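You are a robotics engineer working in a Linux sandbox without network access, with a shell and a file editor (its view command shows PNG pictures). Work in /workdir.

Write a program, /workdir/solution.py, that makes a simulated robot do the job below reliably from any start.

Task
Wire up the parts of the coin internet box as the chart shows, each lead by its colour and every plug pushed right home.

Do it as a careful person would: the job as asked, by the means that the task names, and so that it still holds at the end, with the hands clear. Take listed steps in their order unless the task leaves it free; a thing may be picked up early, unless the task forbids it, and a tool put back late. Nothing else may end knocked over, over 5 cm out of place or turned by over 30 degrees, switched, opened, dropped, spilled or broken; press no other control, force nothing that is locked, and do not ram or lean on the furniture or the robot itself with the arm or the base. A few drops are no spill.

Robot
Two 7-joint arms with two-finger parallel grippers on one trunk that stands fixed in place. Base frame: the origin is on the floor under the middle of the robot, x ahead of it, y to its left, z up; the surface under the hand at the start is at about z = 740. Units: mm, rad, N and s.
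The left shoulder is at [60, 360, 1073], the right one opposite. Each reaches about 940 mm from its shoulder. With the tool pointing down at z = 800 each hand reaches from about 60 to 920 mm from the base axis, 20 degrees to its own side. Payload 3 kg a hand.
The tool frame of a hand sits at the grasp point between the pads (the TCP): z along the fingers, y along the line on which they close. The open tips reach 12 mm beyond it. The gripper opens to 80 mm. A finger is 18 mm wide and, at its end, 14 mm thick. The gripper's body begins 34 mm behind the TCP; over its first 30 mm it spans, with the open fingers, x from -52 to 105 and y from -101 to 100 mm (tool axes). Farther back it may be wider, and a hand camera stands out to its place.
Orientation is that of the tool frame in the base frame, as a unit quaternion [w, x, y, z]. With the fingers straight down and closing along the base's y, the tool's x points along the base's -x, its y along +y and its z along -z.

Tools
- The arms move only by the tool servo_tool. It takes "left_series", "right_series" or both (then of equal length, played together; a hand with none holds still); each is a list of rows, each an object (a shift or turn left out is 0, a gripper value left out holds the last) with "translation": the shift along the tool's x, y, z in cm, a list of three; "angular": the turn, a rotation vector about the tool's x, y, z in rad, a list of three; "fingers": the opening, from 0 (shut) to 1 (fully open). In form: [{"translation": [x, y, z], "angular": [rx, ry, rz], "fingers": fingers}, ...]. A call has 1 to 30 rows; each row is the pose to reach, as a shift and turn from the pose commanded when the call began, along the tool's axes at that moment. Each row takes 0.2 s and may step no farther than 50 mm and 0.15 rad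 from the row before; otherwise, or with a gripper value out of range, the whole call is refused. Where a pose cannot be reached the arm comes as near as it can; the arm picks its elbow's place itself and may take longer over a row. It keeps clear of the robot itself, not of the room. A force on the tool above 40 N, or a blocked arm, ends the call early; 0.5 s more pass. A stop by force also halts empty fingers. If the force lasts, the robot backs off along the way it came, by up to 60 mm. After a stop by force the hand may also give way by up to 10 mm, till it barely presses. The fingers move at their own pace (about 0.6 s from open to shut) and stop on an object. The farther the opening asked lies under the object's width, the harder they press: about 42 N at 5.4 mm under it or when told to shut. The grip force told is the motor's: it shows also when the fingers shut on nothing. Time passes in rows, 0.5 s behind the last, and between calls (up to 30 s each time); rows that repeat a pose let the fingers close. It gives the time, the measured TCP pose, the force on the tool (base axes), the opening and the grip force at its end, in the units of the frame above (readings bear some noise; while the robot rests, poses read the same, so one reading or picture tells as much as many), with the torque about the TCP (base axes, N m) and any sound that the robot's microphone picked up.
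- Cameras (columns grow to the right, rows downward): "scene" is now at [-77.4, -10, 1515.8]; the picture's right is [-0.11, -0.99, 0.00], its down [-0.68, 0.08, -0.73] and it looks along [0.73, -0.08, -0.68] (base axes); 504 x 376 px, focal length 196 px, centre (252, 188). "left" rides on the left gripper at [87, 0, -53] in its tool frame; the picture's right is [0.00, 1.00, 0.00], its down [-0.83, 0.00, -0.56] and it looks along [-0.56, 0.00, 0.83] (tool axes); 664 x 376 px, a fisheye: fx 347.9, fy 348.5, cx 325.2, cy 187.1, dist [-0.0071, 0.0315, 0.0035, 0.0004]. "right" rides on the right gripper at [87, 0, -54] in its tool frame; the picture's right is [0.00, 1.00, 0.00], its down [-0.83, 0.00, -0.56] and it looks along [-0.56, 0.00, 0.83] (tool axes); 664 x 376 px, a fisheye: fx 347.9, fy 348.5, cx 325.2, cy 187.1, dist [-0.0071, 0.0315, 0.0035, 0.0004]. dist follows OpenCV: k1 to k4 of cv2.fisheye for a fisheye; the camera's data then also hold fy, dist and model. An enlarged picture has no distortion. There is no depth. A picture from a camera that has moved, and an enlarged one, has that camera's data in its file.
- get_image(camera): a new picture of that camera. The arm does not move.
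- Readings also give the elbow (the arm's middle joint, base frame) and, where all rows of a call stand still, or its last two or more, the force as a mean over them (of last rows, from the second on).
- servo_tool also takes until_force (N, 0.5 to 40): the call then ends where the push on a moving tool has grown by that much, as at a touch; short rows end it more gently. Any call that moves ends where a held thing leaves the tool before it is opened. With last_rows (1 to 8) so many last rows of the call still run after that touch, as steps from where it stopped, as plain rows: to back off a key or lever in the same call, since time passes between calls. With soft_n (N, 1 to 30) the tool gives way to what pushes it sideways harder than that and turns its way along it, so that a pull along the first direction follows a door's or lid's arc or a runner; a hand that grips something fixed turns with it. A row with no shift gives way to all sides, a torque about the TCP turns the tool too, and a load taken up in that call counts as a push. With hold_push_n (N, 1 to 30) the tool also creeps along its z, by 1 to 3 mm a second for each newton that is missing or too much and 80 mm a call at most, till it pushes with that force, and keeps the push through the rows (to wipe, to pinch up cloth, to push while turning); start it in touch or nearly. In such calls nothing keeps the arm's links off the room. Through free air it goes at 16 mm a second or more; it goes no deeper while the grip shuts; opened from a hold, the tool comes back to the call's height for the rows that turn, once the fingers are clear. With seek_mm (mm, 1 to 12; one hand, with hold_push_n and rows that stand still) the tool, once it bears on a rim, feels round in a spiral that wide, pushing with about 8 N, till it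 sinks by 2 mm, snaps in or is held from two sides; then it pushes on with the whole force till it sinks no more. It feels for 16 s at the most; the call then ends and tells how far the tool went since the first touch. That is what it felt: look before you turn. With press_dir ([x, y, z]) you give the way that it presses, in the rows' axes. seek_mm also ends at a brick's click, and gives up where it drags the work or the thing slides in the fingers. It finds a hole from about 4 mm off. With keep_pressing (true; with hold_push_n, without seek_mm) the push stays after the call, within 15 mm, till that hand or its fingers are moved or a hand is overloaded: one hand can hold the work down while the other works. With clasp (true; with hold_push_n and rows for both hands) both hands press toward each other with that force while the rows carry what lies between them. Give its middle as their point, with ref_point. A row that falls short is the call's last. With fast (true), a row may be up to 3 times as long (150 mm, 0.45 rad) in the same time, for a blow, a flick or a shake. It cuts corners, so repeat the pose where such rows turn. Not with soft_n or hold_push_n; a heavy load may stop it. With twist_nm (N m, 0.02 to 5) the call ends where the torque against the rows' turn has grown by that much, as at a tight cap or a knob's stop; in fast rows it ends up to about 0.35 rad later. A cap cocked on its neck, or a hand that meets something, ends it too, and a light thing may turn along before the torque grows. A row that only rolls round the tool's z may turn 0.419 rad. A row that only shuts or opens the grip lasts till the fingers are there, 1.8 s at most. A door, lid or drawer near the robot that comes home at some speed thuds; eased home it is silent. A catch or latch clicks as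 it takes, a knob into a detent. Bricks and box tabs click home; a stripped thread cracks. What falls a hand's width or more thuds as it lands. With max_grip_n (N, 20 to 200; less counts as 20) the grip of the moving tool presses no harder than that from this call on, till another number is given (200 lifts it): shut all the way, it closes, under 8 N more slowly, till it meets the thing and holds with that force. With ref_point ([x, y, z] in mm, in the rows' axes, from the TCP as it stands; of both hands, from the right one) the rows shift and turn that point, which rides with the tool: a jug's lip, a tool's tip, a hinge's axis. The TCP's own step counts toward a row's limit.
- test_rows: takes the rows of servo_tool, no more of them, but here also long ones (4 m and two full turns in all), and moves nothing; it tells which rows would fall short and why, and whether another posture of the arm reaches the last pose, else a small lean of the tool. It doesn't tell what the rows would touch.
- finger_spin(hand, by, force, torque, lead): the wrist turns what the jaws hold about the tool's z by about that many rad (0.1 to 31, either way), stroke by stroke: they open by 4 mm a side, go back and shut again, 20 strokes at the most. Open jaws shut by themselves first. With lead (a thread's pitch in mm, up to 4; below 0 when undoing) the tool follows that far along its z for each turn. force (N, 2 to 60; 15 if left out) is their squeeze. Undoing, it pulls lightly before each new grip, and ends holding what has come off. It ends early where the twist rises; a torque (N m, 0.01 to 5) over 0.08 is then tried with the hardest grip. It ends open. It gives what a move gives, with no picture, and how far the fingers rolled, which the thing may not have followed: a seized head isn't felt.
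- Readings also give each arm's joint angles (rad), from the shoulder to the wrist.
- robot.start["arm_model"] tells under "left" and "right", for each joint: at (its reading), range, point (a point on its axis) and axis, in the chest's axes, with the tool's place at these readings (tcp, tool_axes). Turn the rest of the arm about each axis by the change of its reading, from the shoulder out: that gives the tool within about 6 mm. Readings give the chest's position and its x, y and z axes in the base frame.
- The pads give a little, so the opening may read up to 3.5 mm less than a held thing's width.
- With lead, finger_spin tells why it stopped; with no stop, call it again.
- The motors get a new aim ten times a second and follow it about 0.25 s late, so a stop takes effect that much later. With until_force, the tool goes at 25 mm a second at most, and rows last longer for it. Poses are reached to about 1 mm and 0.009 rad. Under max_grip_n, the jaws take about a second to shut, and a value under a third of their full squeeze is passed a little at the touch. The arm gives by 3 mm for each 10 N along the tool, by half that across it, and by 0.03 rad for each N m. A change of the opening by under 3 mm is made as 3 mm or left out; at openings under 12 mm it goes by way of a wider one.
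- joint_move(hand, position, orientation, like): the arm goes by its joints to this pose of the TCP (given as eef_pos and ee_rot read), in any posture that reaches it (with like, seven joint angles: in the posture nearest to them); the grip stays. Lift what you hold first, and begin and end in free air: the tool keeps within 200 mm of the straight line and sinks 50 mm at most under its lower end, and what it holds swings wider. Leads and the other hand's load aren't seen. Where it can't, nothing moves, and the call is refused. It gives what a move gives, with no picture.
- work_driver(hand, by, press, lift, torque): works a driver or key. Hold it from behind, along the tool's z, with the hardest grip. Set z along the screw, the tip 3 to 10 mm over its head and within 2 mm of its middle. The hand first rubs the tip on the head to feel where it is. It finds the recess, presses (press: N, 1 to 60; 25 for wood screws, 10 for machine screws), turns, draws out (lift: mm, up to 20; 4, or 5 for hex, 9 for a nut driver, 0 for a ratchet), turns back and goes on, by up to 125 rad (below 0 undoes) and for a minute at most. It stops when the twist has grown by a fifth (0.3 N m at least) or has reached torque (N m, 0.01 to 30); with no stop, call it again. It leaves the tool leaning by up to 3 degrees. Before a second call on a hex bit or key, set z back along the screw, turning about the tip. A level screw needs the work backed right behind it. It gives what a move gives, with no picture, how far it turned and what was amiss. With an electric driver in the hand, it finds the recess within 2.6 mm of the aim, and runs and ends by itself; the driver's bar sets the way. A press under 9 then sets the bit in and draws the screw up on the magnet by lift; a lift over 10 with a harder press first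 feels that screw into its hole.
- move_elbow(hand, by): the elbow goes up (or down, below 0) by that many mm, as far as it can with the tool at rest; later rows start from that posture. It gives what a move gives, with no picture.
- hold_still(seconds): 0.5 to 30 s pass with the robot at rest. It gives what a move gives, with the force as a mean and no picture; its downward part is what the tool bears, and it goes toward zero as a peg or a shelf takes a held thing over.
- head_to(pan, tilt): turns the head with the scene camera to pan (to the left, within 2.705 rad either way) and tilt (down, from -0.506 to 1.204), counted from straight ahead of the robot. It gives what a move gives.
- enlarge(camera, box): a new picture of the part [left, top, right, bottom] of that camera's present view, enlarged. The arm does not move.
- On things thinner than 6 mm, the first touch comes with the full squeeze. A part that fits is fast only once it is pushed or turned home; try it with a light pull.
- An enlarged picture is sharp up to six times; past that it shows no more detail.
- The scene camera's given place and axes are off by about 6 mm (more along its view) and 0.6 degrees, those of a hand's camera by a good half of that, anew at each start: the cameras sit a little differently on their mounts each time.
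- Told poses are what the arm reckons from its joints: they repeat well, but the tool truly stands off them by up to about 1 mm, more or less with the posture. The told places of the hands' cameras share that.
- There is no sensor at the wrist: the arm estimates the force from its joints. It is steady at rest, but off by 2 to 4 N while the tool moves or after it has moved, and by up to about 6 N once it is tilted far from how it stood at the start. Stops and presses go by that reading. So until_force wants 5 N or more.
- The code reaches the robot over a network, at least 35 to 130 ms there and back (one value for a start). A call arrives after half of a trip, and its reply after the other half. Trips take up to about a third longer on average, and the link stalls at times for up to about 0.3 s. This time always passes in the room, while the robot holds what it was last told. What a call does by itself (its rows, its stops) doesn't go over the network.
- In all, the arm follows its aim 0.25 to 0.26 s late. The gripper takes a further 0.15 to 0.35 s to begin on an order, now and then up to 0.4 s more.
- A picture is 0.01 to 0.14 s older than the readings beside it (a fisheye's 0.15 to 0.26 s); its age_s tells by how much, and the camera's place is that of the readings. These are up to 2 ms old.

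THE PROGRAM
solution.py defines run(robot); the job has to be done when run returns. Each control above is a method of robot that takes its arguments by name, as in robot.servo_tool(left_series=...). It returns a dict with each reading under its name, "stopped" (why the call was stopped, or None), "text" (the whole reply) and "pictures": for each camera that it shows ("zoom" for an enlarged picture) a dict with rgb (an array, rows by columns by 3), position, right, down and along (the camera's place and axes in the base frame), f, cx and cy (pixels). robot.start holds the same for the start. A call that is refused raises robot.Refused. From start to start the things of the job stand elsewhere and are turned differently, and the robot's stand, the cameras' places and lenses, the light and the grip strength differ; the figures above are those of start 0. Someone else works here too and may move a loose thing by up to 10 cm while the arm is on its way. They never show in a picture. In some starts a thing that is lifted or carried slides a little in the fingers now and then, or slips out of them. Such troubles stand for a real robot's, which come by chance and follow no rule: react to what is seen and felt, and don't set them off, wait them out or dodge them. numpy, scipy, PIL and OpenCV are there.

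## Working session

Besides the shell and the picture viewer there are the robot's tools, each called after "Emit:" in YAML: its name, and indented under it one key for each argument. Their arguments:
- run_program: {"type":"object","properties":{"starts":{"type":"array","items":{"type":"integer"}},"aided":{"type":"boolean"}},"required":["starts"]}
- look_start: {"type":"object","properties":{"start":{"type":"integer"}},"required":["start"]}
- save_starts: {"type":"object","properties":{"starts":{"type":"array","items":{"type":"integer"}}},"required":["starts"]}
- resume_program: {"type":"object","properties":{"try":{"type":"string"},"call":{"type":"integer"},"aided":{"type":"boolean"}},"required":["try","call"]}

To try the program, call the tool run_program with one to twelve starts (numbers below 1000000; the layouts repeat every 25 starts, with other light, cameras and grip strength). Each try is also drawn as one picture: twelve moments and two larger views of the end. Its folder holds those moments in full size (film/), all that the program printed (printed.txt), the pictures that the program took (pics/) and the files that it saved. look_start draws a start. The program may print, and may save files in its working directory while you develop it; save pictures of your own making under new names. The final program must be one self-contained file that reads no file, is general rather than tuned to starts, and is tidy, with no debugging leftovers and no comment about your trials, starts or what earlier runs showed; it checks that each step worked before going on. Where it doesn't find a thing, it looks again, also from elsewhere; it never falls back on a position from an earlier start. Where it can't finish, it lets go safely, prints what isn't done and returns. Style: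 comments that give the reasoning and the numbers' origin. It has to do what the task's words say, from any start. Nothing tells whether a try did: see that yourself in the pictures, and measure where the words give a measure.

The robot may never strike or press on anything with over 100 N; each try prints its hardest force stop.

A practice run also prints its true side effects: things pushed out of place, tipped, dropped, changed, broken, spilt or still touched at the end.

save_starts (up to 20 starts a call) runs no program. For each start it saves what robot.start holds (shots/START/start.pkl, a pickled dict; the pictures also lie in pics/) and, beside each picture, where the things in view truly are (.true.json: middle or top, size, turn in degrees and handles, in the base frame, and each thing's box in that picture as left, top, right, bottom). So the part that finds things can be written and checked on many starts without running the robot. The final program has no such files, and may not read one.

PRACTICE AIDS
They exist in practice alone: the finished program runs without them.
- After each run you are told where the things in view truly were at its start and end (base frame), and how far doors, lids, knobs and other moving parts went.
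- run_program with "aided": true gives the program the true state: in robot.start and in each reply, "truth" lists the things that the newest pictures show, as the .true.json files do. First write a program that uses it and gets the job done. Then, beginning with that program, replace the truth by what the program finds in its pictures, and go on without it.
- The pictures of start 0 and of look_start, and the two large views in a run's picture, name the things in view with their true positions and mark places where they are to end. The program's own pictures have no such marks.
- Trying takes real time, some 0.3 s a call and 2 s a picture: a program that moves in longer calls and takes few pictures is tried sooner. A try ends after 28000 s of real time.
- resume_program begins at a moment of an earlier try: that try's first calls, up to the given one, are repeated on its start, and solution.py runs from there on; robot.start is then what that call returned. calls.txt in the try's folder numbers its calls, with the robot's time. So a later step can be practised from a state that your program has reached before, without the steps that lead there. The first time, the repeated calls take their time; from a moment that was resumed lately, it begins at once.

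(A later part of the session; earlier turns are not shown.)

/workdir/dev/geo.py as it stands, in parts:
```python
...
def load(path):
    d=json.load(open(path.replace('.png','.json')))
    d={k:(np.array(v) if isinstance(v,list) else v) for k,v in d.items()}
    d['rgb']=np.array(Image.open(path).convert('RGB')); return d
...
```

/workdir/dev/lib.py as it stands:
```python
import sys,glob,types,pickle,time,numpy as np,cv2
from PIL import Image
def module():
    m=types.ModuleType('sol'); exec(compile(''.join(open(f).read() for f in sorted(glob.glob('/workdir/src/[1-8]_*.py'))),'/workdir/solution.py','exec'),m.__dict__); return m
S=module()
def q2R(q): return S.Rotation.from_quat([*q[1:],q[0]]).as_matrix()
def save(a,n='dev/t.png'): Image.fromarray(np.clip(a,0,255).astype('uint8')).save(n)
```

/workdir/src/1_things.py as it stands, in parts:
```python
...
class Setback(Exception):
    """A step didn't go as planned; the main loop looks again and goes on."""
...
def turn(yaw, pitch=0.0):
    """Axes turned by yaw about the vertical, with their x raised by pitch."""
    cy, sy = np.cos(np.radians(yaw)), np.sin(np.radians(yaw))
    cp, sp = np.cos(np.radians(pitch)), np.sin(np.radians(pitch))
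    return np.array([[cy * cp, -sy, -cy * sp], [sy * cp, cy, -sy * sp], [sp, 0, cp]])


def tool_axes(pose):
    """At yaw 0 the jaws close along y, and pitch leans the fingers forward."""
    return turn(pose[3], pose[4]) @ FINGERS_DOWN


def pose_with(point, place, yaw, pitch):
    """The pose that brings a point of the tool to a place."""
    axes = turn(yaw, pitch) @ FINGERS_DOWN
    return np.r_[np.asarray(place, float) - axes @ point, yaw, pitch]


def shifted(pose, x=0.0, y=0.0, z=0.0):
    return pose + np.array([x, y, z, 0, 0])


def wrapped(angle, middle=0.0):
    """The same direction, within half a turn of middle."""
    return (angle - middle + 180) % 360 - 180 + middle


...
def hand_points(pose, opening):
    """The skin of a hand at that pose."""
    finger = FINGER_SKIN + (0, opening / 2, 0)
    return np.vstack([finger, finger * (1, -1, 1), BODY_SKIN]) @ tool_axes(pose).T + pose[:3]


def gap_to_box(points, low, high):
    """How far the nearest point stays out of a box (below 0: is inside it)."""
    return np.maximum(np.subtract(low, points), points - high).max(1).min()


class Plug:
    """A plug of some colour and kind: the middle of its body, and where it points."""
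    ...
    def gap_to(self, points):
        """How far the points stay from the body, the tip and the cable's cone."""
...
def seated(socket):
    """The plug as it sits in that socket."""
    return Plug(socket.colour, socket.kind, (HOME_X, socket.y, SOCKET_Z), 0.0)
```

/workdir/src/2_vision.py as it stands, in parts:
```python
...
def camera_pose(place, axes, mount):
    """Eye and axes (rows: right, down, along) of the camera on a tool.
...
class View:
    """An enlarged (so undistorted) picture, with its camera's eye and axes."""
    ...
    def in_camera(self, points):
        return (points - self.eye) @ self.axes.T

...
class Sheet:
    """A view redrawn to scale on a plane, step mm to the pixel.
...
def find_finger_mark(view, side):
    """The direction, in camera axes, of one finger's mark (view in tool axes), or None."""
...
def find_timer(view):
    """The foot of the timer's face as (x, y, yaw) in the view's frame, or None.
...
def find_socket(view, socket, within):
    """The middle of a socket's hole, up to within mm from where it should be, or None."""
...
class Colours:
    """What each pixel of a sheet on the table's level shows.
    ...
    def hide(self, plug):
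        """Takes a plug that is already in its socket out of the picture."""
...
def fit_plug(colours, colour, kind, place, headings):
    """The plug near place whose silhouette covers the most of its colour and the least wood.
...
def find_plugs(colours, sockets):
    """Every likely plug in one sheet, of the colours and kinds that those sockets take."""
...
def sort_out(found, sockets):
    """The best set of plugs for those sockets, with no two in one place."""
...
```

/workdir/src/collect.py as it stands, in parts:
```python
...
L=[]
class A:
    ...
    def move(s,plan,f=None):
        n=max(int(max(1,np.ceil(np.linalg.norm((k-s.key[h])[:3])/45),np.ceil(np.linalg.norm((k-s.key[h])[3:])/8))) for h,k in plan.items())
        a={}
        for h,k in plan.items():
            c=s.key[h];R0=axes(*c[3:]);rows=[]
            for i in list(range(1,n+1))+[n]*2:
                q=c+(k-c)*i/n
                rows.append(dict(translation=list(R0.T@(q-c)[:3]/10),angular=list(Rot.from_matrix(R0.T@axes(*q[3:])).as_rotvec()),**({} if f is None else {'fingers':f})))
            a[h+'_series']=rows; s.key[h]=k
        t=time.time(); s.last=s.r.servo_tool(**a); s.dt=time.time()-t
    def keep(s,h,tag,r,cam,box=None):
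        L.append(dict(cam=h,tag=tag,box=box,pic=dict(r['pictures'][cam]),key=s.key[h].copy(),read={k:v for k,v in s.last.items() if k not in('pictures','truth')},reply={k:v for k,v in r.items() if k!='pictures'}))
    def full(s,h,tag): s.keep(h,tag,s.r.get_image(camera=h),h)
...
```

```bash
cd /workdir && cat > src/3_arms.py <<'E'
# -------------------------------------------------------------------- motion

TOUCH = 7.0  # N; the force reading wanders by up to 4 N in a move
UNKNOWN_ROOM = (((-900, -1500, -100), (1500, 1500, 200)),)  # before the board is found, stay high


class Arms:
    """Both arms and their cameras, addressed in the board's frame."""

    def __init__(self, robot):
        self.robot, self.reading = robot, robot.start
        self.origin, self.yaw = np.array([0.0, 0.0, TABLE_Z]), 0.0  # the frame, seen from the base
        self.fixtures, self.seated = UNKNOWN_ROOM, set()
        self.mount = {hand: np.zeros(6) for hand in HANDS}
        # Rows count from the commanded pose, which no reading gives, so it is tracked here.
        self.aim = {hand: self.measured(hand) for hand in HANDS}

    def measured(self, hand):
        """Place and axes of the tool in the base frame."""
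        w, x, y, z = self.reading[f"{hand}_ee_rot"]
        return np.array(self.reading[f"{hand}_eef_pos"], float), Rotation.from_quat([x, y, z, w]).as_matrix()

    def from_base(self, place, axes):
        return (place - self.origin) @ turn(self.yaw), turn(self.yaw).T @ axes

    def to_base(self, pose):
        return self.origin + turn(self.yaw) @ pose[:3], turn(self.yaw) @ tool_axes(pose)

    def tool(self, hand):
        return self.from_base(*self.measured(hand))

    def pose(self, hand):
        """The commanded pose, with its yaw counted the way that the wrist has turned."""
        place, axes = self.from_base(*self.aim[hand])
        yaw = wrapped(np.degrees(np.arctan2(-axes[0, 1], axes[1, 1])), -58 * SIDE[hand])
        return np.r_[place, yaw, np.degrees(np.arctan2(axes[:, 2] @ turn(yaw)[:, 0], -axes[2, 2]))]

    def opening(self, hand):
        return float(self.reading[f"{hand}_opening"])

    def shoulder(self, hand):
        return self.from_base(SHOULDER * (1, SIDE[hand], 1), np.eye(3))[0]

    def clearance(self, pose, opening, plugs=(), but=None):
        """The hand's least gap to the fixtures, those plugs, and the seated plugs but one."""
        points = hand_points(pose, opening)
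        low, high = points.min(0) - 60, points.max(0) + 60
        gaps = [gap_to_box(points, a, b) for a, b in self.fixtures if (high > a).all() and (low < b).all()]
        points = points[points[:, 2] < 100]
        if len(points):
            plugs = [*plugs, *(seated(socket) for socket in self.seated if socket != but)]
            gaps += [plug.gap_to(points) for plug in plugs if (high > plug.place).all() and (low < plug.place).all()]
        return min(gaps, default=60)

    def strain(self, hand, pose):
        """0 for an easy pose, about 1 at the end of the arm's range, infinite beyond it."""
        # From the arm model: the wrist's centre is 207 behind the tool and 88 off its
        # axis, and at most 719 from the shoulder; joint 7 ends 119 and -209 degrees round.
        fingers = tool_axes(pose)[:, 2]
        arm = pose[:3] - 207 * fingers - self.shoulder(hand)
        stretch = np.hypot(arm @ fingers, np.linalg.norm(np.cross(arm, fingers)) - 88)
        twist = SIDE[hand] * (pose[3] - np.degrees(np.arctan2(arm[1], arm[0])))
        strains = np.maximum([(stretch - 670) / 46, (twist - 92) / 23, (-185 - twist) / 20], 0)
        return strains.sum() if strains.max() < 1 and SIDE[hand] * pose[3] < 118 else np.inf

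    def rows(self, hand, poses, opening=None):
        place, axes = self.aim[hand]
        rows = []
        for target, target_axes in map(self.to_base, poses):
            rows.append({"translation": ((target - place) @ axes / 10).tolist(),
                         "angular": Rotation.from_matrix(axes.T @ target_axes).as_rotvec().tolist()})
            if opening is not None:
                rows[-1]["fingers"] = float(np.clip(opening / FULL_OPENING, 0, 1))
        return rows

    def can_follow(self, hand, poses):
        """Asks the robot whether the arm, as it stands, gets through those poses."""
        stops = [self.pose(hand)]
        for pose in poses:  # turns are split so that they go the intended way round
            stops += list(np.linspace(stops[-1], pose, 2 + int(abs(pose[3] - stops[-1][3]) / 60)))[1:]
        try:
            reply = self.robot.test_rows(**{f"{hand}_series": self.rows(hand, stops[1:])})
        except self.robot.Refused:
            return False
        return "fall short" not in reply["text"]

    def servo(self, series, opening=None, **options):
        """One call of the servo, a row for each pose.  Returns why it stopped, or None."""
        rows = {f"{hand}_series": self.rows(hand, poses, opening) for hand, poses in series.items()}
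        self.reading = self.robot.servo_tool(**rows, **options)
        stopped = self.reading["stopped"]
        for hand, poses in series.items():
            self.aim[hand] = self.measured(hand) if stopped or "seek_mm" in options else self.to_base(poses[-1])
        return stopped

    def paced(self, hand, waypoints, opening, but):
        """Rows through the waypoints: quick in the open and slow near things.

        A row is 0.2 s.  It is no longer than the gap to the nearest thing, down to
        5 mm, a speed at which even a head-on hit stays far under 100 N.
        """
        pose, poses = self.pose(hand), []
        gap = self.clearance(pose, opening, but=but)
        least = min(gap - 0.5, 0)  # a hand that starts in touch may still back out
        for target in waypoints:
            while np.abs(target - pose).max() > 1e-6:
                shift, swing = np.linalg.norm((target - pose)[:3]), np.radians(np.linalg.norm((target - pose)[3:]))
                allowed = np.clip(1.2 * gap, 5, 70)
                parts = max(1, shift / 45, swing / 0.14, (shift + 120 * swing) / allowed)
                pose = pose + (target - pose) / (parts if parts > 1.01 else 1)
                gap = self.clearance(pose, opening, but=but)
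                if gap < least:
                    raise Setback(f"the {hand} hand's way is not clear")
                poses.append(pose)
        return poses or [pose]

    def move(self, paths, opening=None, rest=False, but=None, **options):
        """Takes hands through their waypoints together.  rest: stand still for a picture.

        With until_force it returns whether it touched; any other stop is a setback.
        """
        series = {hand: self.paced(hand, path, max(self.opening(hand), opening or 0), but)
                  for hand, path in paths.items()}
        count = max(map(len, series.values())) + 2 * rest
        series = {hand: poses + poses[-1:] * (count - len(poses)) for hand, poses in series.items()}
        for first in range(0, count, 30):
            stopped = self.servo({hand: poses[first:first + 30] for hand, poses in series.items()}, opening, **options)
            if stopped and "until_force" in options:
                return True
            if stopped:
                raise Setback(stopped)
            for hand in series:
                self.follow_up(hand)
        return False

    def follow_up(self, hand):
        """Checks that a free move arrived, and lets the readings correct the tracked aim."""
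        (place, axes), (aim, aim_axes) = self.measured(hand), self.aim[hand]
        twist = Rotation.from_matrix(aim_axes.T @ axes).as_rotvec()
        if np.linalg.norm(place - aim) > 6 or np.linalg.norm(twist) > 0.06:
            self.aim[hand] = place, axes
            raise Setback(f"the {hand} hand fell short")
        self.aim[hand] = aim + 0.25 * (place - aim), aim_axes @ Rotation.from_rotvec(0.25 * twist).as_matrix()

    def grip(self, hand, opening, force=200):
        """Works the fingers alone and returns the opening that they end at."""
        self.reading = self.robot.servo_tool(**{f"{hand}_series": [{"fingers": float(opening / FULL_OPENING)}]},
                                             max_grip_n=force)
        return self.opening(hand)

    def picture(self, hand, ray, span):
        """An enlargement round the end of ray (camera axes), span mm to each side of it."""
        lens = self.robot.start["pictures"][hand]
        height, width = lens["rgb"].shape[:2]
        sideways = np.hypot(*ray[:2]) + 1e-9
        middle = (lens["cx"], lens["cy"]) + lens["f"] * np.arctan2(sideways, ray[2]) * ray[:2] / sideways
        half = max(lens["f"] * span / np.linalg.norm(ray), width / 12)  # sharp up to six times
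        half = np.minimum(half, (width / 2, height / 2))
        middle = np.clip(middle, half, (width, height) - half)
        box = [int(round(value)) for value in (*(middle - half), *(middle + half))]
        return self.robot.enlarge(camera=hand, box=box)["pictures"]["zoom"]

    def look(self, hand, target, span):
        eye, axes = camera_pose(*self.tool(hand), self.mount[hand])
        return View(self.picture(hand, axes @ (np.asarray(target, float) - eye), span), eye, axes)


def camera_at(place, pitch):
    return pose_with(CAMERA_PLACE, place, 0.0, pitch)


def camera_facing(target, distance, pitch):
    return pose_with(CAMERA_PLACE + distance * CAMERA_AXES[2], target, 0.0, pitch)


# --------------------------------------------------------------- calibration

# A sighting: a hand, its tool's pose in the base frame, a known point on the
# board, and the ray to it in the camera.  A finger mark has no pose: it rides along.
Sighting = namedtuple("Sighting", "hand tool point ray")


def adjust(arms, sightings):
    """Fits both camera mounts and the board's frame to the sightings; returns their misses."""
    start = np.r_[arms.origin, arms.yaw]

    def misses(guess):
        frame, result = turn(guess[15]), []
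        for hand, tool, point, ray in sightings:
            eye, axes = camera_pose(*(tool or (np.zeros(3), np.eye(3))), guess[:12].reshape(2, 6)[HANDS.index(hand)])
            seen = axes @ ((guess[12:15] + frame @ point if tool else point) - eye)
            result.append(seen[:2] - ray[:2] / ray[2] * seen[2])
        return np.array(result)

    def errors(guess):
        # The arm's own error, some 0.4 mm, is in a socket's sighting but not in a finger's.
        spread = np.array([[0.4 if sighting.tool else 0.1] for sighting in sightings])
        mounts = guess[:12] / np.tile([3, 3, 5, 0.3, 0.3, 0.3], 2)
        board = (guess[12:] - (*start[:2], TABLE_Z, start[3])) / (30, 30, 0.7, 3)
        return np.r_[(misses(guess) / spread).ravel(), mounts, board]

    fit = least_squares(errors, np.r_[arms.mount["left"], arms.mount["right"], start], loss="soft_l1").x
    arms.mount = {"left": fit[:6], "right": fit[6:12]}
    arms.origin, arms.yaw = fit[12:15], fit[15]
    return np.linalg.norm(misses(fit), axis=1)


def sight_fingers(arms):
    """Each camera's view of its own fingertips, which tells where it sits on the hand."""
    sightings = {}
    for x in (540, 500, 580):  # the table makes the background; another spot if a lead spoils it
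        arms.move({hand: [camera_at((x, 230 * SIDE[hand], 440), -35)] for hand in HANDS}, FULL_OPENING, rest=True)
        for hand, side in itertools.product(HANDS, (1, -1)):
            if (hand, side) not in sightings:
                mark = FINGER_MARK * (1, side, 1) + (0, side * (arms.opening(hand) - FULL_OPENING) / 2, 0)
                picture = arms.picture(hand, CAMERA_AXES @ (mark - (0, 0, 4) - CAMERA_PLACE), 21)
                ray = find_finger_mark(View(picture, CAMERA_PLACE, CAMERA_AXES), side)
                if ray is not None:
                    sightings[hand, side] = Sighting(hand, None, mark, ray)
        if len(sightings) == 4:
            break
    return list(sightings.values())


def locate_timer(arms):
    """Puts the frame roughly at the timer, looking from ever more places till it shows."""
    for x, left, right in ((560, 250, -100), (560, 100, -250), (480, 400, -400), (620, 170, -170)):
        places = {"left": (x, left, 440), "right": (x, right, 440)}
        arms.move({hand: [camera_at(places[hand], 0)] for hand in HANDS}, rest=True)
        for hand in sorted(HANDS, key=lambda hand: abs(places[hand][1])):
            found = find_timer(arms.look(hand, np.add(places[hand], (270, 0, -400)), 450))
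            if found:
                arms.origin, arms.yaw = np.array([found[0], found[1], TABLE_Z]), found[2]
                arms.fixtures = FIXTURES
                return
    raise Setback("the timer was not found")


def calibrate(arms):
    """Finds the board and calibrates the cameras on its nine sockets."""
    sightings = sight_fingers(arms)
    if sightings:
        adjust(arms, sightings)
    locate_timer(arms)
    # Near and far views together fix the cameras' tilt.  The first ones start at
    # the timer, where the rough frame is best; the last two are spares.
    rounds = ((50, -290, 380, 10), (130, -385, 240, 15), (90, -210, 260, 10), (120, -330, 330, 5), (60, -260, 300, 15))
    for number, (left, right, distance, pitch) in enumerate(rounds):
        targets = {"left": (0, left, SOCKET_Z), "right": (0, right, SOCKET_Z)}
        arms.move({hand: [camera_facing(targets[hand], distance, pitch)] for hand in HANDS}, rest=True)
        for hand in HANDS:
            view = arms.look(hand, targets[hand], 115)
            for socket in SOCKETS:
                # The labels start 12 mm over a socket's middle.
                point = find_socket(view, socket, (16, 10) if number == 0 else (7, 7))
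                if point is not None:
                    sightings.append(Sighting(hand, arms.measured(hand), np.array([0, socket.y, SOCKET_Z]),
                                              view.in_camera(point)))
            misses = adjust(arms, sightings)
        good = [sighting.hand for sighting, miss in zip(sightings, misses) if sighting.tool and miss < 1.2]
        if number >= 2 and min(map(good.count, HANDS)) >= 6:
            return
    raise Setback("the sockets could not be measured")


E
cat > src/4_table.py <<'E'
# -------------------------------------------------------- looking at the table

MAP_CORNER = np.array([-700.0, -290.0])  # y and x of the first cell of the 1 mm cable map
MAP_SHAPE = (300, 1200)
# Four overlapping pictures cover all that the leads can reach beside the board.
SURVEY = {"left": (310, 37), "right": (-237, -510)}


def survey_pose(hand, back=0.0):
    """The camera 480 over the table, looking almost straight down."""
    return camera_at((-190 - back, np.mean(SURVEY[hand]), 480 - back), -20 + back / 8)


def table_sheet(view, middle, size):
    return Sheet(view, np.array([middle[0], middle[1], 6.0]), (0, 1, 0), (1, 0, 0), size, 0.5)


def find_table_edge(sheet):
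    """The x at which the wood gives way to the grey floor."""
    x = sheet.points[:, 0, 0]
    red, _, blue = np.log(np.median(sheet.rgb, 1) + 8).T
    warmth = red - blue
    floor = (warmth < np.median(warmth[(x > -130) & (x < -30)]) - 0.2) & (x < -130)
    floor = np.convolve(floor, np.ones(30), "full")[:len(x)] == 30  # 15 mm of it, more than any cable
    return x[floor].max() if floor.any() else x[0]


class Table:
    """What lies on the table: the loose plugs, and a map of each lead's cable."""

    def __init__(self, arms, edge=None):
        sheets = [table_sheet(arms.look(hand, (-125, y, 6), 185), (-135, y), (364, 300))
                  for hand in HANDS for y in SURVEY[hand]]
        self.edge = np.median([find_table_edge(sheet) for sheet in sheets]) if edge is None else edge
        self.open = [socket for socket in SOCKETS if socket not in arms.seated]
        layers, found = [self.read(sheet, arms) for sheet in sheets], []
        for colours in layers:
            found += find_plugs(colours, self.open)
        self.plugs = sort_out(found, self.open)
        self.cables = {name: np.zeros(MAP_SHAPE, bool) for name in layers[0].share}
        for colours in layers:
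            for plug in self.plugs:
                colours.hide(plug)
            for name, share in colours.share.items():
                # A cable is 8 pixels wide; the fringes of other colours are thinner.
                cable = cv2.morphologyEx((share > 0.5).astype(np.uint8), cv2.MORPH_OPEN, np.ones((4, 4))) > 0
                self.cables[name][self.cells(colours.sheet.points[cable])] = True
        # The distance from every cell to the nearest cable.
        self.room = cv2.distanceTransform((sum(self.cables.values()) == 0).astype(np.uint8), cv2.DIST_L2, 3)

    def read(self, sheet, arms):
        colours = Colours(sheet, self.edge)
        for socket in arms.seated:
            colours.hide(seated(socket))
        return colours

    @staticmethod
    def cells(points):
        cells = np.round(np.asarray(points)[..., 1::-1] - MAP_CORNER).astype(int)
        return np.clip(cells[..., 1], 0, MAP_SHAPE[0] - 1), np.clip(cells[..., 0], 0, MAP_SHAPE[1] - 1)

    def clutter(self, pose, opening):
        """How much of the hand's underside would come down on cables.

        A cable on the table is 4 high, and 8 where it crosses another.
        """
        points = hand_points(pose, opening)
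        points = points[points[:, 2] < 9]
        over = points[self.room[self.cells(points)] < 2.5, 2]
        return min(0.03 * (9 - over).sum(), 2.0) + 3.0 * (over < 4.2).any()


E
cat > src/5_plan.py <<'E'
# ------------------------------------------------------------------ planning

# action is "plug in" or "fetch"; goal is the socket, or the pose at which to let go.
Step = namedtuple("Step", "cost action plug hand pose opening goal")

MARGIN = 1.3  # least gap to anything fixed; the calibrated hand is good to under 1 mm
OPEN_X = -112.0  # from here outward the hand, 101 to each side, fits across any plug
CARRY = 62.0  # lift that takes a held plug over the seated ones, whose tops are at 50

# Side grips as (pitch, TCP behind the body's front, cost).  The hand leans so that it clears
# the boxes' faces, but beyond 33 its camera meets the table.  Only the steep grip clears the antenna.
SIDE_GRIPS = ((25, 18.0, 0.0), (28, 21.0, 0.3), (31, 23.8, 0.6))
# Heights of the pads' lowest edge: deep for a firm hold, or just over a loose cable.
SIDE_HEIGHTS = ((2.8, 0.0), (4.8, 0.5))
# End-to-end pinches as (extra yaw, pitch, the pads' lowest edge short of the plug's axis, cost).
# The steeper ones reach nearer the boxes; the last turns the camera away over their tops.
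PINCHES = ((0, 25, 3.5, 0.0), (0, 29, 3.5, 0.3), (0, 33, 3.5, 0.8), (0, 33, 5.0, 1.5), (0, 35, 6.0, 2.5),
           (180, -33, 4.0, 3.0), (180, -36, 5.5, 3.5))
PINCH_HEIGHT, PINCH_OPENING = 8.0, 64.0  # the pads pass over cables, and round a plug 52 long


def way_down(pose):
    """Waypoints to just over a grip, coming from the robot's side to stay off the boxes."""
    return [shifted(pose, x=-35, z=85), shifted(pose, x=-6, z=32), shifted(pose, z=15)]


def way_up(pose):
    return way_down(pose)[::-1]


def way_to_socket(pose, ready):
    """From a side grip on the table to the pose ready in front of a socket.

    The hand turns to face the boxes while it is still far enough out to do so.
    """
    over = np.r_[min(pose[0] - 6, OPEN_X - 8), pose[1], pose[2] + CARRY, pose[3:]]
    facing = np.r_[-95.0, ready[1], pose[2] + CARRY, ready[3:]]
    return [shifted(pose, z=15), shifted(pose, x=-6, z=32), over, facing, shifted(ready, x=-8, z=8), ready]


def holding_at(hold, place, pitch):
    """The pose that puts the middle of a held plug (hold: in tool axes) at place, facing the boxes."""
    return pose_with(hold, place, 0.0, pitch)


def hold_of(step):
    """Where the middle of the plug is in the tool once the jaws have centred it."""
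    return (step.plug.place - step.pose[:3]) @ tool_axes(step.pose) * (1, 0, 1)


class Planner:
    """Chooses the next step.  Costs are in no unit: about 1 is a slight drawback."""

    def __init__(self, arms):
        self.arms, self.failures = arms, []

    def fits(self, pose, opening, plugs):
        return all(self.arms.clearance(at, opening, plugs) >= MARGIN for at in (pose, *way_down(pose)[1:]))

    def blame(self, step):
        """Makes what has just failed dearer, so that something else gets its turn."""
        return sum(2.0 + 4.0 * (failed.hand == step.hand and np.abs(failed.pose - step.pose).max() < 2.5)
                   for failed in self.failures
                   if failed.action == step.action and np.linalg.norm(failed.plug.place - step.plug.place) < 12)

    def socket_for(self, plug, table):
        """A lead's left plug goes to its left socket, so that the cable doesn't cross itself."""
        sockets = [socket for socket in table.open if (socket.colour, socket.kind) == (plug.colour, plug.kind)]
        twins = [other for other in table.plugs if other is not plug and (other.colour, other.kind) == (plug.colour, plug.kind)]
        if twins:
            return sockets[0] if plug.place[1] > twins[0].place[1] else sockets[-1]
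        return min(sockets, key=lambda socket: abs(socket.y - plug.place[1]))

    def side_grips(self, plug, socket, hands):
        """Ways to take a plug by its sides, camera behind it, for that socket."""
        for hand, askew, (pitch, back, lean_cost), (height, height_cost) in itertools.product(
                hands, (0, 12, -12, 24, -24), SIDE_GRIPS, SIDE_HEIGHTS):
            # The jaws square up a plug that lies askew, about the middle of the pads' touch.
            yaw = wrapped(plug.heading + askew, -58 * SIDE[hand])
            touch = plug.place + turn(plug.heading)[:, 0] * (HALF_BODY - back + 3)
            pose = pose_with(PAD_EDGE, (0, 0, height), yaw, pitch)
            pose[:2] = (touch - 3 * turn(yaw)[:, 0])[:2]
            step = Step(lean_cost + height_cost + (askew / 20) ** 2, "plug in", plug, hand, pose, None, socket)
            strain = self.arms.strain(hand, pose) + self.arms.strain(hand, self.home_pose(step))
            for room, room_cost in ((16, 0.0), (8, 0.6)):
                opening = plug.kind.width + room + 30 * abs(np.sin(np.radians(askew)))
                if np.isfinite(strain):
                    yield step._replace(cost=step.cost + room_cost + strain, opening=opening)

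    @staticmethod
    def home_pose(step):
        return holding_at(hold_of(step), seated(step.goal).place, step.pose[4])

    def can_plug_in(self, step, plugs):
        return (self.fits(step.pose, step.opening, plugs)
                and self.arms.clearance(self.home_pose(step), step.plug.kind.width + 8) >= MARGIN)

    def plug_in(self, plug, table, hands=HANDS):
        """The best way to plug it in straight from where it lies, or None."""
        best = None
        for step in sorted(self.side_grips(plug, self.socket_for(plug, table), hands), key=lambda step: step.cost):
            if best and step.cost >= best.cost:
                break
            cost = (step.cost + self.blame(step) + table.clutter(step.pose, step.opening)
                    + table.clutter(step.pose, plug.kind.width + 4) / 2)
            if (not best or cost < best.cost) and self.can_plug_in(step, table.plugs):
                best = step._replace(cost=cost)
        return best

    def out_of_reach(self, plug, socket):
        """Whether the boxes or the arms' range forbid a side grip, other leads aside."""
        return not any(self.can_plug_in(step, ()) for step in self.side_grips(plug, socket, HANDS)
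                       if step.pose[0] + 101 * abs(np.sin(np.radians(step.pose[3]))) < 25)

    def pinches(self, plug, hands):
        """Ways to take a plug end to end: the hand then lies along the boxes."""
        for hand, side, askew, (flip, pitch, short, cost) in itertools.product(
                hands, (90, -90), (0, 7, -7, 14, -14), PINCHES):
            lean = plug.heading + side
            edge = (*(plug.place - short * turn(lean)[:, 0])[:2], PINCH_HEIGHT)
            pose = pose_with(PAD_EDGE * (np.sign(pitch), 1, 1), edge, wrapped(lean + askew + flip, -58 * SIDE[hand]), pitch)
            cost += (askew / 10) ** 2 + self.arms.strain(hand, pose) + (abs(wrapped(lean)) / 90) ** 2
            if np.isfinite(cost):
                yield Step(cost, "fetch", plug, hand, pose, PINCH_OPENING, None)

    def anchor(self, plug):
        """Where the far end of the plug's cable is fixed, or None while it is loose."""
        if plug.colour == "grey":
            return GREY_OUTLET
        ends = [socket for socket in self.arms.seated if socket.colour == plug.colour]
        return np.array([-2 * HALF_BODY - RELIEF, ends[0].y, SOCKET_Z]) if ends else None

    def resting_place(self, step, table):
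        """The step with the best pose to put its plug down at, or None.

        That is a bare spot near by from which a side grip works.  The plug is turned
        somewhat toward the boxes, because its cable turns it back when it is let go.
        """
        plug, others = step.plug, [other for other in table.plugs if other is not step.plug]
        socket, anchor = self.socket_for(plug, table), self.anchor(plug)
        heading = np.clip(plug.heading, -68, 68) if abs(plug.heading) < 120 else np.sign(plug.heading) * (abs(plug.heading) - 55)
        forward, left = turn(heading)[:, 0], turn(heading)[:, 1]
        span = np.clip(socket.y - plug.place[1], -400, 400)
        spots = np.array([(x, y, plug.place[2]) for x in np.arange(OPEN_X, table.edge + 35, -8)
                          for y in plug.place[1] + np.arange(min(span, 0) - 80, max(span, 0) + 81, 10)])
        under = np.array([forward * a + left * b for a in (-30, -15, 0, 15, 28) for b in (-14, 0, 14)])
        room = table.room[table.cells(spots[:, None] + under)]
        costs = (np.linalg.norm(spots - plug.place, axis=1) / 60 + 0.25 * np.clip(8 - room, 0, 8).mean(1) * 4
                 + np.clip(table.edge + 70 - spots[:, 0], 0, None) / 15)
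        for other in others:
            costs += np.clip(65 - np.linalg.norm(spots - other.place, axis=1), 0, None) / 8
        if anchor is not None:
            backs = spots - (HALF_BODY + RELIEF) * forward
            costs[np.linalg.norm(backs - anchor, axis=1) > CABLE_LENGTH[plug.colour] - 25] = np.inf
        costs[np.linalg.norm(spots - plug.place, axis=1) < 25] = np.inf
        swing = heading - plug.heading
        for index in np.argsort(costs)[:150]:
            goal = np.r_[spots[index] + turn(swing) @ (step.pose[:3] - plug.place), step.pose[3] + swing, step.pose[4]]
            strain = self.arms.strain(step.hand, goal)
            settled = Plug(plug.colour, plug.kind, spots[index], heading + np.sign(heading) * 12)
            if (np.isfinite(costs[index] + strain) and self.fits(goal, step.opening, others)
                    and not self.out_of_reach(settled, socket)):
                return step._replace(cost=step.cost + strain + costs[index] / 2, goal=goal)
        return None

    def fetch(self, plug, table, hands=HANDS):
        """The best way to carry it out into the open, or None."""
        steps = [step._replace(cost=step.cost + self.blame(step) + table.clutter(step.pose, step.opening))
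                 for step in self.pinches(plug, hands) if self.arms.clearance(step.pose, step.opening) >= MARGIN]
        steps = (step for step in sorted(steps, key=lambda step: step.cost) if self.fits(step.pose, step.opening, table.plugs))
        for step in itertools.islice(steps, 6):
            step = self.resting_place(step, table)
            if step:
                return step
        return None

    def choose(self, table):
        """The cheapest step of all, or None."""
        ranked = []
        for plug in table.plugs:
            if plug.place[0] < table.edge + 8:
                continue
            step, socket = self.plug_in(plug, table), self.socket_for(plug, table)
            stuck = step is None and self.out_of_reach(plug, socket)
            if step:
                # The long yellow lead goes last, since its loop would cover others.  Of a lead's
                # two ends, the one that has farther to go is first: that leaves the other slack.
                ranked.append((10 + step.cost + 8 * plug.covered + 3 * (plug.colour == "yellow")
                               - abs(socket.y - plug.place[1]) / 150 - 2 * (self.anchor(plug) is not None), step))
            if stuck or not step or step.cost > 5:
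                # Plugs by the boxes are fetched before anything is plugged in over them.
                step = self.fetch(plug, table)
                if step:
                    ranked.append(((0 if stuck else 16) + step.cost + 8 * plug.covered, step))
        return min(ranked, key=lambda pair: pair[0])[1] if ranked else None


E
cat > src/6_work.py <<'E'
# ---------------------------------------------------------------- the steps

PUSHES = (3.5, 6.0, 8.5, 10.5)  # mm past home; arm and pads give 1 mm to 3.3 N, so 12 to 35 N


def other(hand):
    return HANDS[1 - HANDS.index(hand)]


def parked(arms, hand):
    """High up before its own shoulder, out of the other arm's way."""
    return np.r_[-230.0, arms.shoulder(hand)[1] + 70 * SIDE[hand], 400.0, 0.0, -20.0]


def look_closer(arms, table, step):
    """The step's plug, measured again from near by on the way to it."""
    plug, hand = step.plug, step.hand
    x = min(plug.place[0] - 60, -135)
    arms.move({hand: [camera_at((x, plug.place[1], 290), -12)], other(hand): [parked(arms, other(hand))]}, rest=True)
    colours = table.read(table_sheet(arms.look(hand, plug.place, 70), plug.place, (130, 130)), arms)
    again = fit_plug(colours, plug.colour, plug.kind, plug.place, [plug.heading])
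    if again.match < 0.7 * plug.match or np.linalg.norm(again.place - plug.place) > 7:
        raise Setback(f"the {plug.colour} plug is no longer where it was")
    return again


def take(arms, step, force):
    """Comes down round the plug, feeling its way, and shuts.  Returns the opening."""
    hand = step.hand
    above = way_down(step.pose)
    turned = np.r_[min(above[0][0], OPEN_X - 25), above[0][1], above[0][2] + 60, above[0][3:]]
    arms.move({hand: [turned, *above]}, step.opening)
    if arms.move({hand: [step.pose]}, until_force=TOUCH) and arms.tool(hand)[0][2] > step.pose[2] + 2.5:
        raise Setback(f"the fingers landed on something by the {step.plug.colour} plug")
    return arms.grip(hand, 0, force)


def put_down(arms, hand, pose, opening):
    """Lowers what the hand holds till it touches the table, lets go and rises."""
    arms.move({hand: [shifted(pose, z=0.5)]}, until_force=TOUCH)
    arms.grip(hand, opening)
    arms.move({hand: [shifted(arms.pose(hand), z=25)]})


def fetch(arms, step):
    hand, plug = step.hand, step.plug
    # A light grip is enough here.  It reads 27 on the body, or up to 52 on tip and cone.
    if take(arms, step, 20) < 20:
        raise Setback(f"the pinch missed the {plug.colour} plug")
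    lift = 26  # over other plugs, and no more: the cable drags whatever lies on it
    out = shifted(step.pose, x=-12, z=lift)
    if step.pose[0] > -60:  # straight out first; turning takes room
        out = [shifted(step.pose, x=-3, z=12), out, shifted(step.pose, x=-55 - step.pose[0] - 10, z=lift)]
    else:
        out = [shifted(step.pose, z=15), out]
    arms.move({hand: [*out, shifted(step.goal, z=lift), shifted(step.goal, z=9)]})
    put_down(arms, hand, step.goal, step.opening)


def push_home(arms, hand, home):
    """Pushes the held plug from just before its socket till the latch is heard."""
    def short_of_home():
        return home[0] - arms.tool(hand)[0][0]

    def latched():
        return "snap" in str(arms.reading.get("heard", "")) and short_of_home() < 3

    arms.servo({hand: list(np.linspace(arms.pose(hand), shifted(home, x=1.5), 6)[1:])}, until_force=9)
    if not latched() and short_of_home() > 3.5:
        # The tip is on the rim: let the arm feel round for the hole.
        forward = arms.tool(hand)[1][0]
        arms.servo({hand: [arms.pose(hand)] * 5}, hold_push_n=14, seek_mm=5, press_dir=forward.tolist())
        if not latched() and short_of_home() > 5:
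            return False
    line = np.r_[home[0], arms.pose(hand)[1:]]
    for depth in PUSHES:
        if latched():
            break
        if arms.servo({hand: list(np.linspace(arms.pose(hand), shifted(line, x=depth), 4)[1:])}):
            break
    done = latched()
    # Take the push off before the jaws open, or the hand would spring into the box.
    arms.servo({hand: [np.r_[min(arms.tool(hand)[0][0], home[0] + 1.5) - 0.5, line[1:]]] * 2})
    return done


def plug_in(arms, step):
    hand, plug, socket = step.hand, step.plug, step.goal
    width = take(arms, step, 200)
    if abs(width + 0.8 - plug.kind.width) > 1.3:  # the pads give 0.8
        raise Setback(f"the grip on the {plug.colour} plug reads {width:.1f} mm")
    hold, pitch = hold_of(step._replace(pose=arms.pose(hand))), step.pose[4]
    place = seated(socket).place
    # With the plug 13 under the socket and its tip 6 off the face, one picture shows both.
    ready = holding_at(hold, place - (plug.kind.tip + 6, 0, 13), pitch)
    arms.move({hand: way_to_socket(arms.pose(hand), ready)}, rest=True)
    view = arms.look(hand, place - (20, 0, 6), 24)
    hole = find_socket(view, socket, (3, 3))
    print("hole", None if hole is None else np.round(hole - (0, socket.y, SOCKET_Z), 2), "hold", hold.round(1))
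    if hole is not None:
        place = place + hole - (0, socket.y, SOCKET_Z)
    home = holding_at(hold, place, pitch)
    arms.move({hand: [shifted(home, x=-plug.kind.tip - 4)]})
    if not push_home(arms, hand, home):
        arms.servo({hand: list(np.linspace(arms.pose(hand), shifted(arms.pose(hand), x=-25), 6)[1:])})
        raise Setback(f"the {plug.colour} plug did not latch in {socket.name}")
    arms.seated.add(socket)
    arms.grip(hand, plug.kind.width + 10)
    pose = arms.pose(hand)
    arms.move({hand: [shifted(pose, x=-3, z=14), shifted(pose, x=-25, z=40)]}, but=socket)


def withdraw(arms, hand):
    """Brings both hands back to where they overlook the table."""
    pose = arms.pose(hand)
    up = [np.r_[min(pose[0] - 10, OPEN_X - 25), pose[1], max(pose[2], 210), pose[3:]]]
    if pose[2] < 50:
        up = [shifted(pose, z=12), shifted(pose, x=-10, z=35), *up]
    arms.move({hand: [*up, survey_pose(hand)], other(hand): [arms.pose(other(hand)), survey_pose(other(hand))]}, rest=True)


def let_go(arms, table, step):
    """After a setback: lays down whatever the hand still holds, and opens it."""
    hand, pose = step.hand, arms.pose(step.hand)
    if arms.reading[f"{hand}_gripper_force"] < 5:
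        return
    if pose[2] > step.pose[2] + 8 and arms.opening(hand) > 2:
        rest = np.r_[min(pose[0], OPEN_X), pose[1], step.pose[2], pose[3:]]
        arms.move({hand: [np.r_[rest[:2], pose[2:]], shifted(rest, z=min(16, pose[2] - rest[2]))]})
        put_down(arms, hand, rest, step.opening)
    else:
        arms.grip(hand, step.opening)


def run(robot):
    arms = Arms(robot)
    calibrate(arms)
    planner, edge = Planner(arms), None
    arms.move({hand: [survey_pose(hand)] for hand in HANDS}, rest=True)
    for _ in range(30):
        if len(arms.seated) == len(SOCKETS):
            break
        table = Table(arms, edge)
        edge = table.edge
        step = planner.choose(table)
        if step is None:
            break
        try:
            again = look_closer(arms, table, step)
            table.plugs[table.plugs.index(step.plug)] = again
            step = (planner.plug_in if step.action == "plug in" else planner.fetch)(again, table, [step.hand]) or step._replace(goal=None)
            print(step.action, step.plug.colour, step.hand, step.plug.place.round(), round(step.plug.heading), step.pose.round(), round(step.cost, 1), np.round(step.goal) if step.action == "fetch" and step.goal is not None else "")
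            if step.goal is None:
                raise Setback("no grip on a closer look")
            goal = planner.home_pose(step) if step.action == "plug in" else step.goal
            if not arms.can_follow(step.hand, [way_down(step.pose)[0], step.pose, shifted(goal, x=-30, z=20), goal]):
                raise Setback("out of the arm's reach")
            (plug_in if step.action == "plug in" else fetch)(arms, step)
        except Setback as setback:
            print("Setback:", setback)
            planner.failures.append(step)
            let_go(arms, table, step)
        withdraw(arms, step.hand)
    print("not plugged in:", [socket.name for socket in SOCKETS if socket not in arms.seated])
E
cat > src/9_dev.py <<'E'


# ---- dev wrapper (not in the final file)
import pickle as _pk, time as _t, traceback as _tb
_LOG = open('log.txt', 'w'); _echo = print; _PICS = []; _T0 = _t.time()
def print(*a): _echo(f'[{_N[0]}]', *a, file=_LOG, flush=True)
_N = [0]; _TRUTH = [None]; _ARMS = [None]
class _Proxy:
    def __init__(s, r): s._r = r; s.start = r.start; s.Refused = r.Refused
    def __getattr__(s, name):
        f = getattr(s._r, name)
        def g(**k):
            r = f(**k); _N[0] += 1
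            if 'truth' in r and name == 'enlarge': _TRUTH[0] = r['truth']
            if name == 'test_rows':
                if 'short' in r['text']: print('   test:', r['text'][:230])
            elif name != 'enlarge':
                h = [x[:-7] for x in k if x.endswith('_series')] or [k.get('hand', 'left')]
                o = {a: b for a, b in k.items() if not a.endswith('_series') and a != 'press_dir'}
                n = len(k.get(h[0] + '_series', []))
                a = _ARMS[0]; p = (np.array(r[h[0] + '_eef_pos']) - a.origin) @ turn(a.yaw)
                print('   .', name[:5], h[0][0] * len(h), n, o or '', p.round(1).tolist(), 'F', r[h[0] + '_contact_force'], 'o', r[h[0] + '_opening'], r.get('heard') or '', (r['stopped'] or '')[:110], 't', r['clock'], 'J', np.round(r[h[0] + '_joint angles'][4:], 1).tolist())
            return r
        return g
_ai = Arms.__init__
def _init(s, r): _ai(s, r); _ARMS[0] = s
Arms.__init__ = _init
_look = Arms.look
def _look2(s, hand, target, span):
    v = _look(s, hand, target, span)
    p = {k: v.picture[k] for k in ('f', 'cx', 'cy')}
    _PICS.append(dict(n=_N[0], hand=hand, target=np.array(target, float), span=span, pic=p, jpg=None, eye=v.eye, axes=v.axes, tool=s.tool(hand), opening=s.opening(hand), origin=s.origin.copy(), yaw=s.yaw, seated=[k.name for k in s.seated], truth=_TRUTH[0], mount=s.mount[hand].copy()))
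    return v
Arms.look = _look2
_ti = Table.__init__
def _ti2(s, *a, **k):
    _ti(s, *a, **k)
    print('TABLE', ' '.join(f"{p.colour[0]}{'U' if p.kind == USB else ''}({p.place[0]:.0f},{p.place[1]:.0f}|{p.heading:.0f}|{p.match:.1f})" for p in sorted(s.plugs, key=lambda p: (p.colour, p.place[1]))), 'MISSING' * (len(s.plugs) < len(s.open)))
Table.__init__ = _ti2
_cal = calibrate
def calibrate(arms):
    _cal(arms); print('CAL', arms.origin.round(1), round(arms.yaw, 2), arms.mount['left'].round(1), arms.mount['right'].round(1))
_run = run
def run(robot):
    try: _run(_Proxy(robot))
    except BaseException:
        print(_tb.format_exc()); _echo('CRASH', _tb.format_exc()[-200:])
    finally:
        print('real', round(_t.time() - _T0)); _pk.dump(_PICS, open('log.pkl', 'wb'))
E
cat > build.sh <<'E'
#!/bin/bash
# build.sh dev | final
cd /workdir
if [ "$1" = final ]; then cat src/[1-8]_*.py > solution.py; else cat src/[1-9]_*.py > solution.py; fi
python3 -c "import ast;ast.parse(open('solution.py').read())" && wc -l solution.py
E
chmod +x build.sh; mv src/collect.py dev/; ./build.sh dev
cat > dev/t_plan.py <<'E'
from lib import *
MM=pickle.load(open('dev/mount_eef.pkl','rb'))
class R: pass
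for s in range(12):
    D=pickle.load(open(f'runs/013_start{s}/log.pkl','rb'));L=D['L'];O=np.array([790,D['y0'],740.])
    r=R();r.start=L[9]['read'];a=S.Arms(r);a.origin=O;a.fixtures=S.FIXTURES
    def view(l):
        h=l['cam'];m=MM[2*s+(h=='right')].copy();m[3:]=np.degrees(m[3:]/100)
        return S.View(l['pic'],*S.camera_pose(np.array(l['read'][h+'_eef_pos'])-O,q2R(l['read'][h+'_ee_rot']),m))
    it=iter((10,9,13,12));a.look=lambda *k:view(L[next(it)])
    t0=time.time();T=S.Table(a);t1=time.time();P=S.Planner(a);st=P.choose(T);print(s,T.edge,round(t1-t0,1),round(time.time()-t1,1),st.action,st.plug.colour)
    if s in map(int,sys.argv[1:]):
      for p in T.plugs:
        i=P.plug_in(p,T);f=None if i else P.fetch(p,T);k=i or f
        print('   ',p.colour,p.place.round()[:2],round(p.heading),'NONE' if not k else (k.action,k.hand,round(k.cost,1),k.pose.round().tolist(),round(k.opening),f and f.goal.round().tolist()))
    else: print('    none:',[(p.colour,p.place.round()[:2].tolist()) for p in T.plugs if not(P.plug_in(p,T) or P.fetch(p,T))])
E
python3 dev/t_plan.py 0 2 2>&1 | sed 's/np.float64//g'
```

```text
1193 solution.py
0 -219.75 2.2 1.6 fetch white
    blue [-109.  301.] 90 ('plug in', 'left', (1.6), [-109.0, 292.0, 20.0, 78.0, 31.0], 37, None)
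    blue [-106.  -30.] -90 ('plug in', 'left', (0.0), [-106.0, -26.0, 17.0, -90.0, 25.0], 31, None)
    grey [-42.  46.] -90 ('fetch', 'left', (1.7), [-43.0, 46.0, 23.0, 0.0, 25.0], 64, [-136.0, 46.0, 23.0, 22.0, 25.0])
    white [ -41. -106.] 98 ('fetch', 'right', (0.8), [-41.0, -106.0, 23.0, 8.0, 25.0], 64, [-112.0, -105.0, 23.0, -22.0, 25.0])
    white [ -24. -415.] -87 ('fetch', 'right', (1.6), [-27.0, -415.0, 23.0, 3.0, 33.0], 64, [-114.0, -406.0, 23.0, 22.0, 33.0])
    yellow [-156.  171.] 88 ('plug in', 'right', (0.0), [-156.0, 167.0, 17.0, 88.0, 25.0], 31, None)
    yellow [-175. -422.] -91 ('plug in', 'right', (0.0), [-175.0, -418.0, 17.0, -91.0, 25.0], 31, None)
    red [ -38. -216.] 84 ('fetch', 'right', (0.8), [-38.0, -216.0, 23.0, -6.0, 25.0], 64, [-112.0, -218.0, 23.0, -22.0, 25.0])
    red [ -76. -524.] -98 ('plug in', 'right', (0.0), [-76.0, -521.0, 17.0, -98.0, 25.0], 28, None)
1 -219.5 2.2 1.5 fetch white
    none: []
2 -219.25 2.1 2.0 fetch blue
    blue [-83. 356.] 83 ('fetch', 'left', (0.4), [-83.0, 356.0, 23.0, -7.0, 25.0], 64, [-112.0, 360.0, 23.0, -22.0, 25.0])
    blue [-124.   27.] -96 ('plug in', 'left', (1.9), [-124.0, 31.0, 19.0, -96.0, 25.0], 31, None)
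    grey [-81.  72.] -94 ('fetch', 'left', (1.7), [-82.0, 72.0, 23.0, -4.0, 25.0], 64, [-112.0, 92.0, 23.0, 22.0, 25.0])
    white [-124.  -77.] 108 ('plug in', 'right', (0.5), [-122.0, -84.0, 18.0, 108.0, 28.0], 28, None)
    white [ -18. -370.] -73 ('fetch', 'right', (4.5), [-22.0, -372.0, 23.0, 3.0, 33.0], 64, [-116.0, -342.0, 23.0, 8.0, 33.0])
    yellow [-155.  200.] 90 ('plug in', 'right', (0.0), [-155.0, 196.0, 17.0, 90.0, 25.0], 31, None)
    yellow [-152. -391.] -89 ('plug in', 'right', (0.1), [-152.0, -387.0, 17.0, -89.0, 25.0], 31, None)
    red [ -13. -188.] 86 NONE
    red [ -43. -497.] -94 ('fetch', 'right', (0.6), [-44.0, -497.0, 23.0, -4.0, 25.0], 64, [-112.0, -497.0, 23.0, 22.0, 25.0])
3 -219.25 2.0 1.8 fetch white
    none: []
4 -219.25 2.1 1.5 fetch grey
    none: []
5 -220.0 2.1 2.0 fetch white
    none: []
6 -218.75 2.0 2.2 fetch yellow
    none: []
7 -220.0 2.3 0.8 fetch red
    none: []
8 -219.5 2.3 2.2 fetch white
    none: []
9 -220.0 2.1 1.7 fetch white
    none: []
10 -219.25 2.0 1.9 fetch grey
    none: []
11 -219.75 1.6 2.0 fetch yellow
    none: []
```

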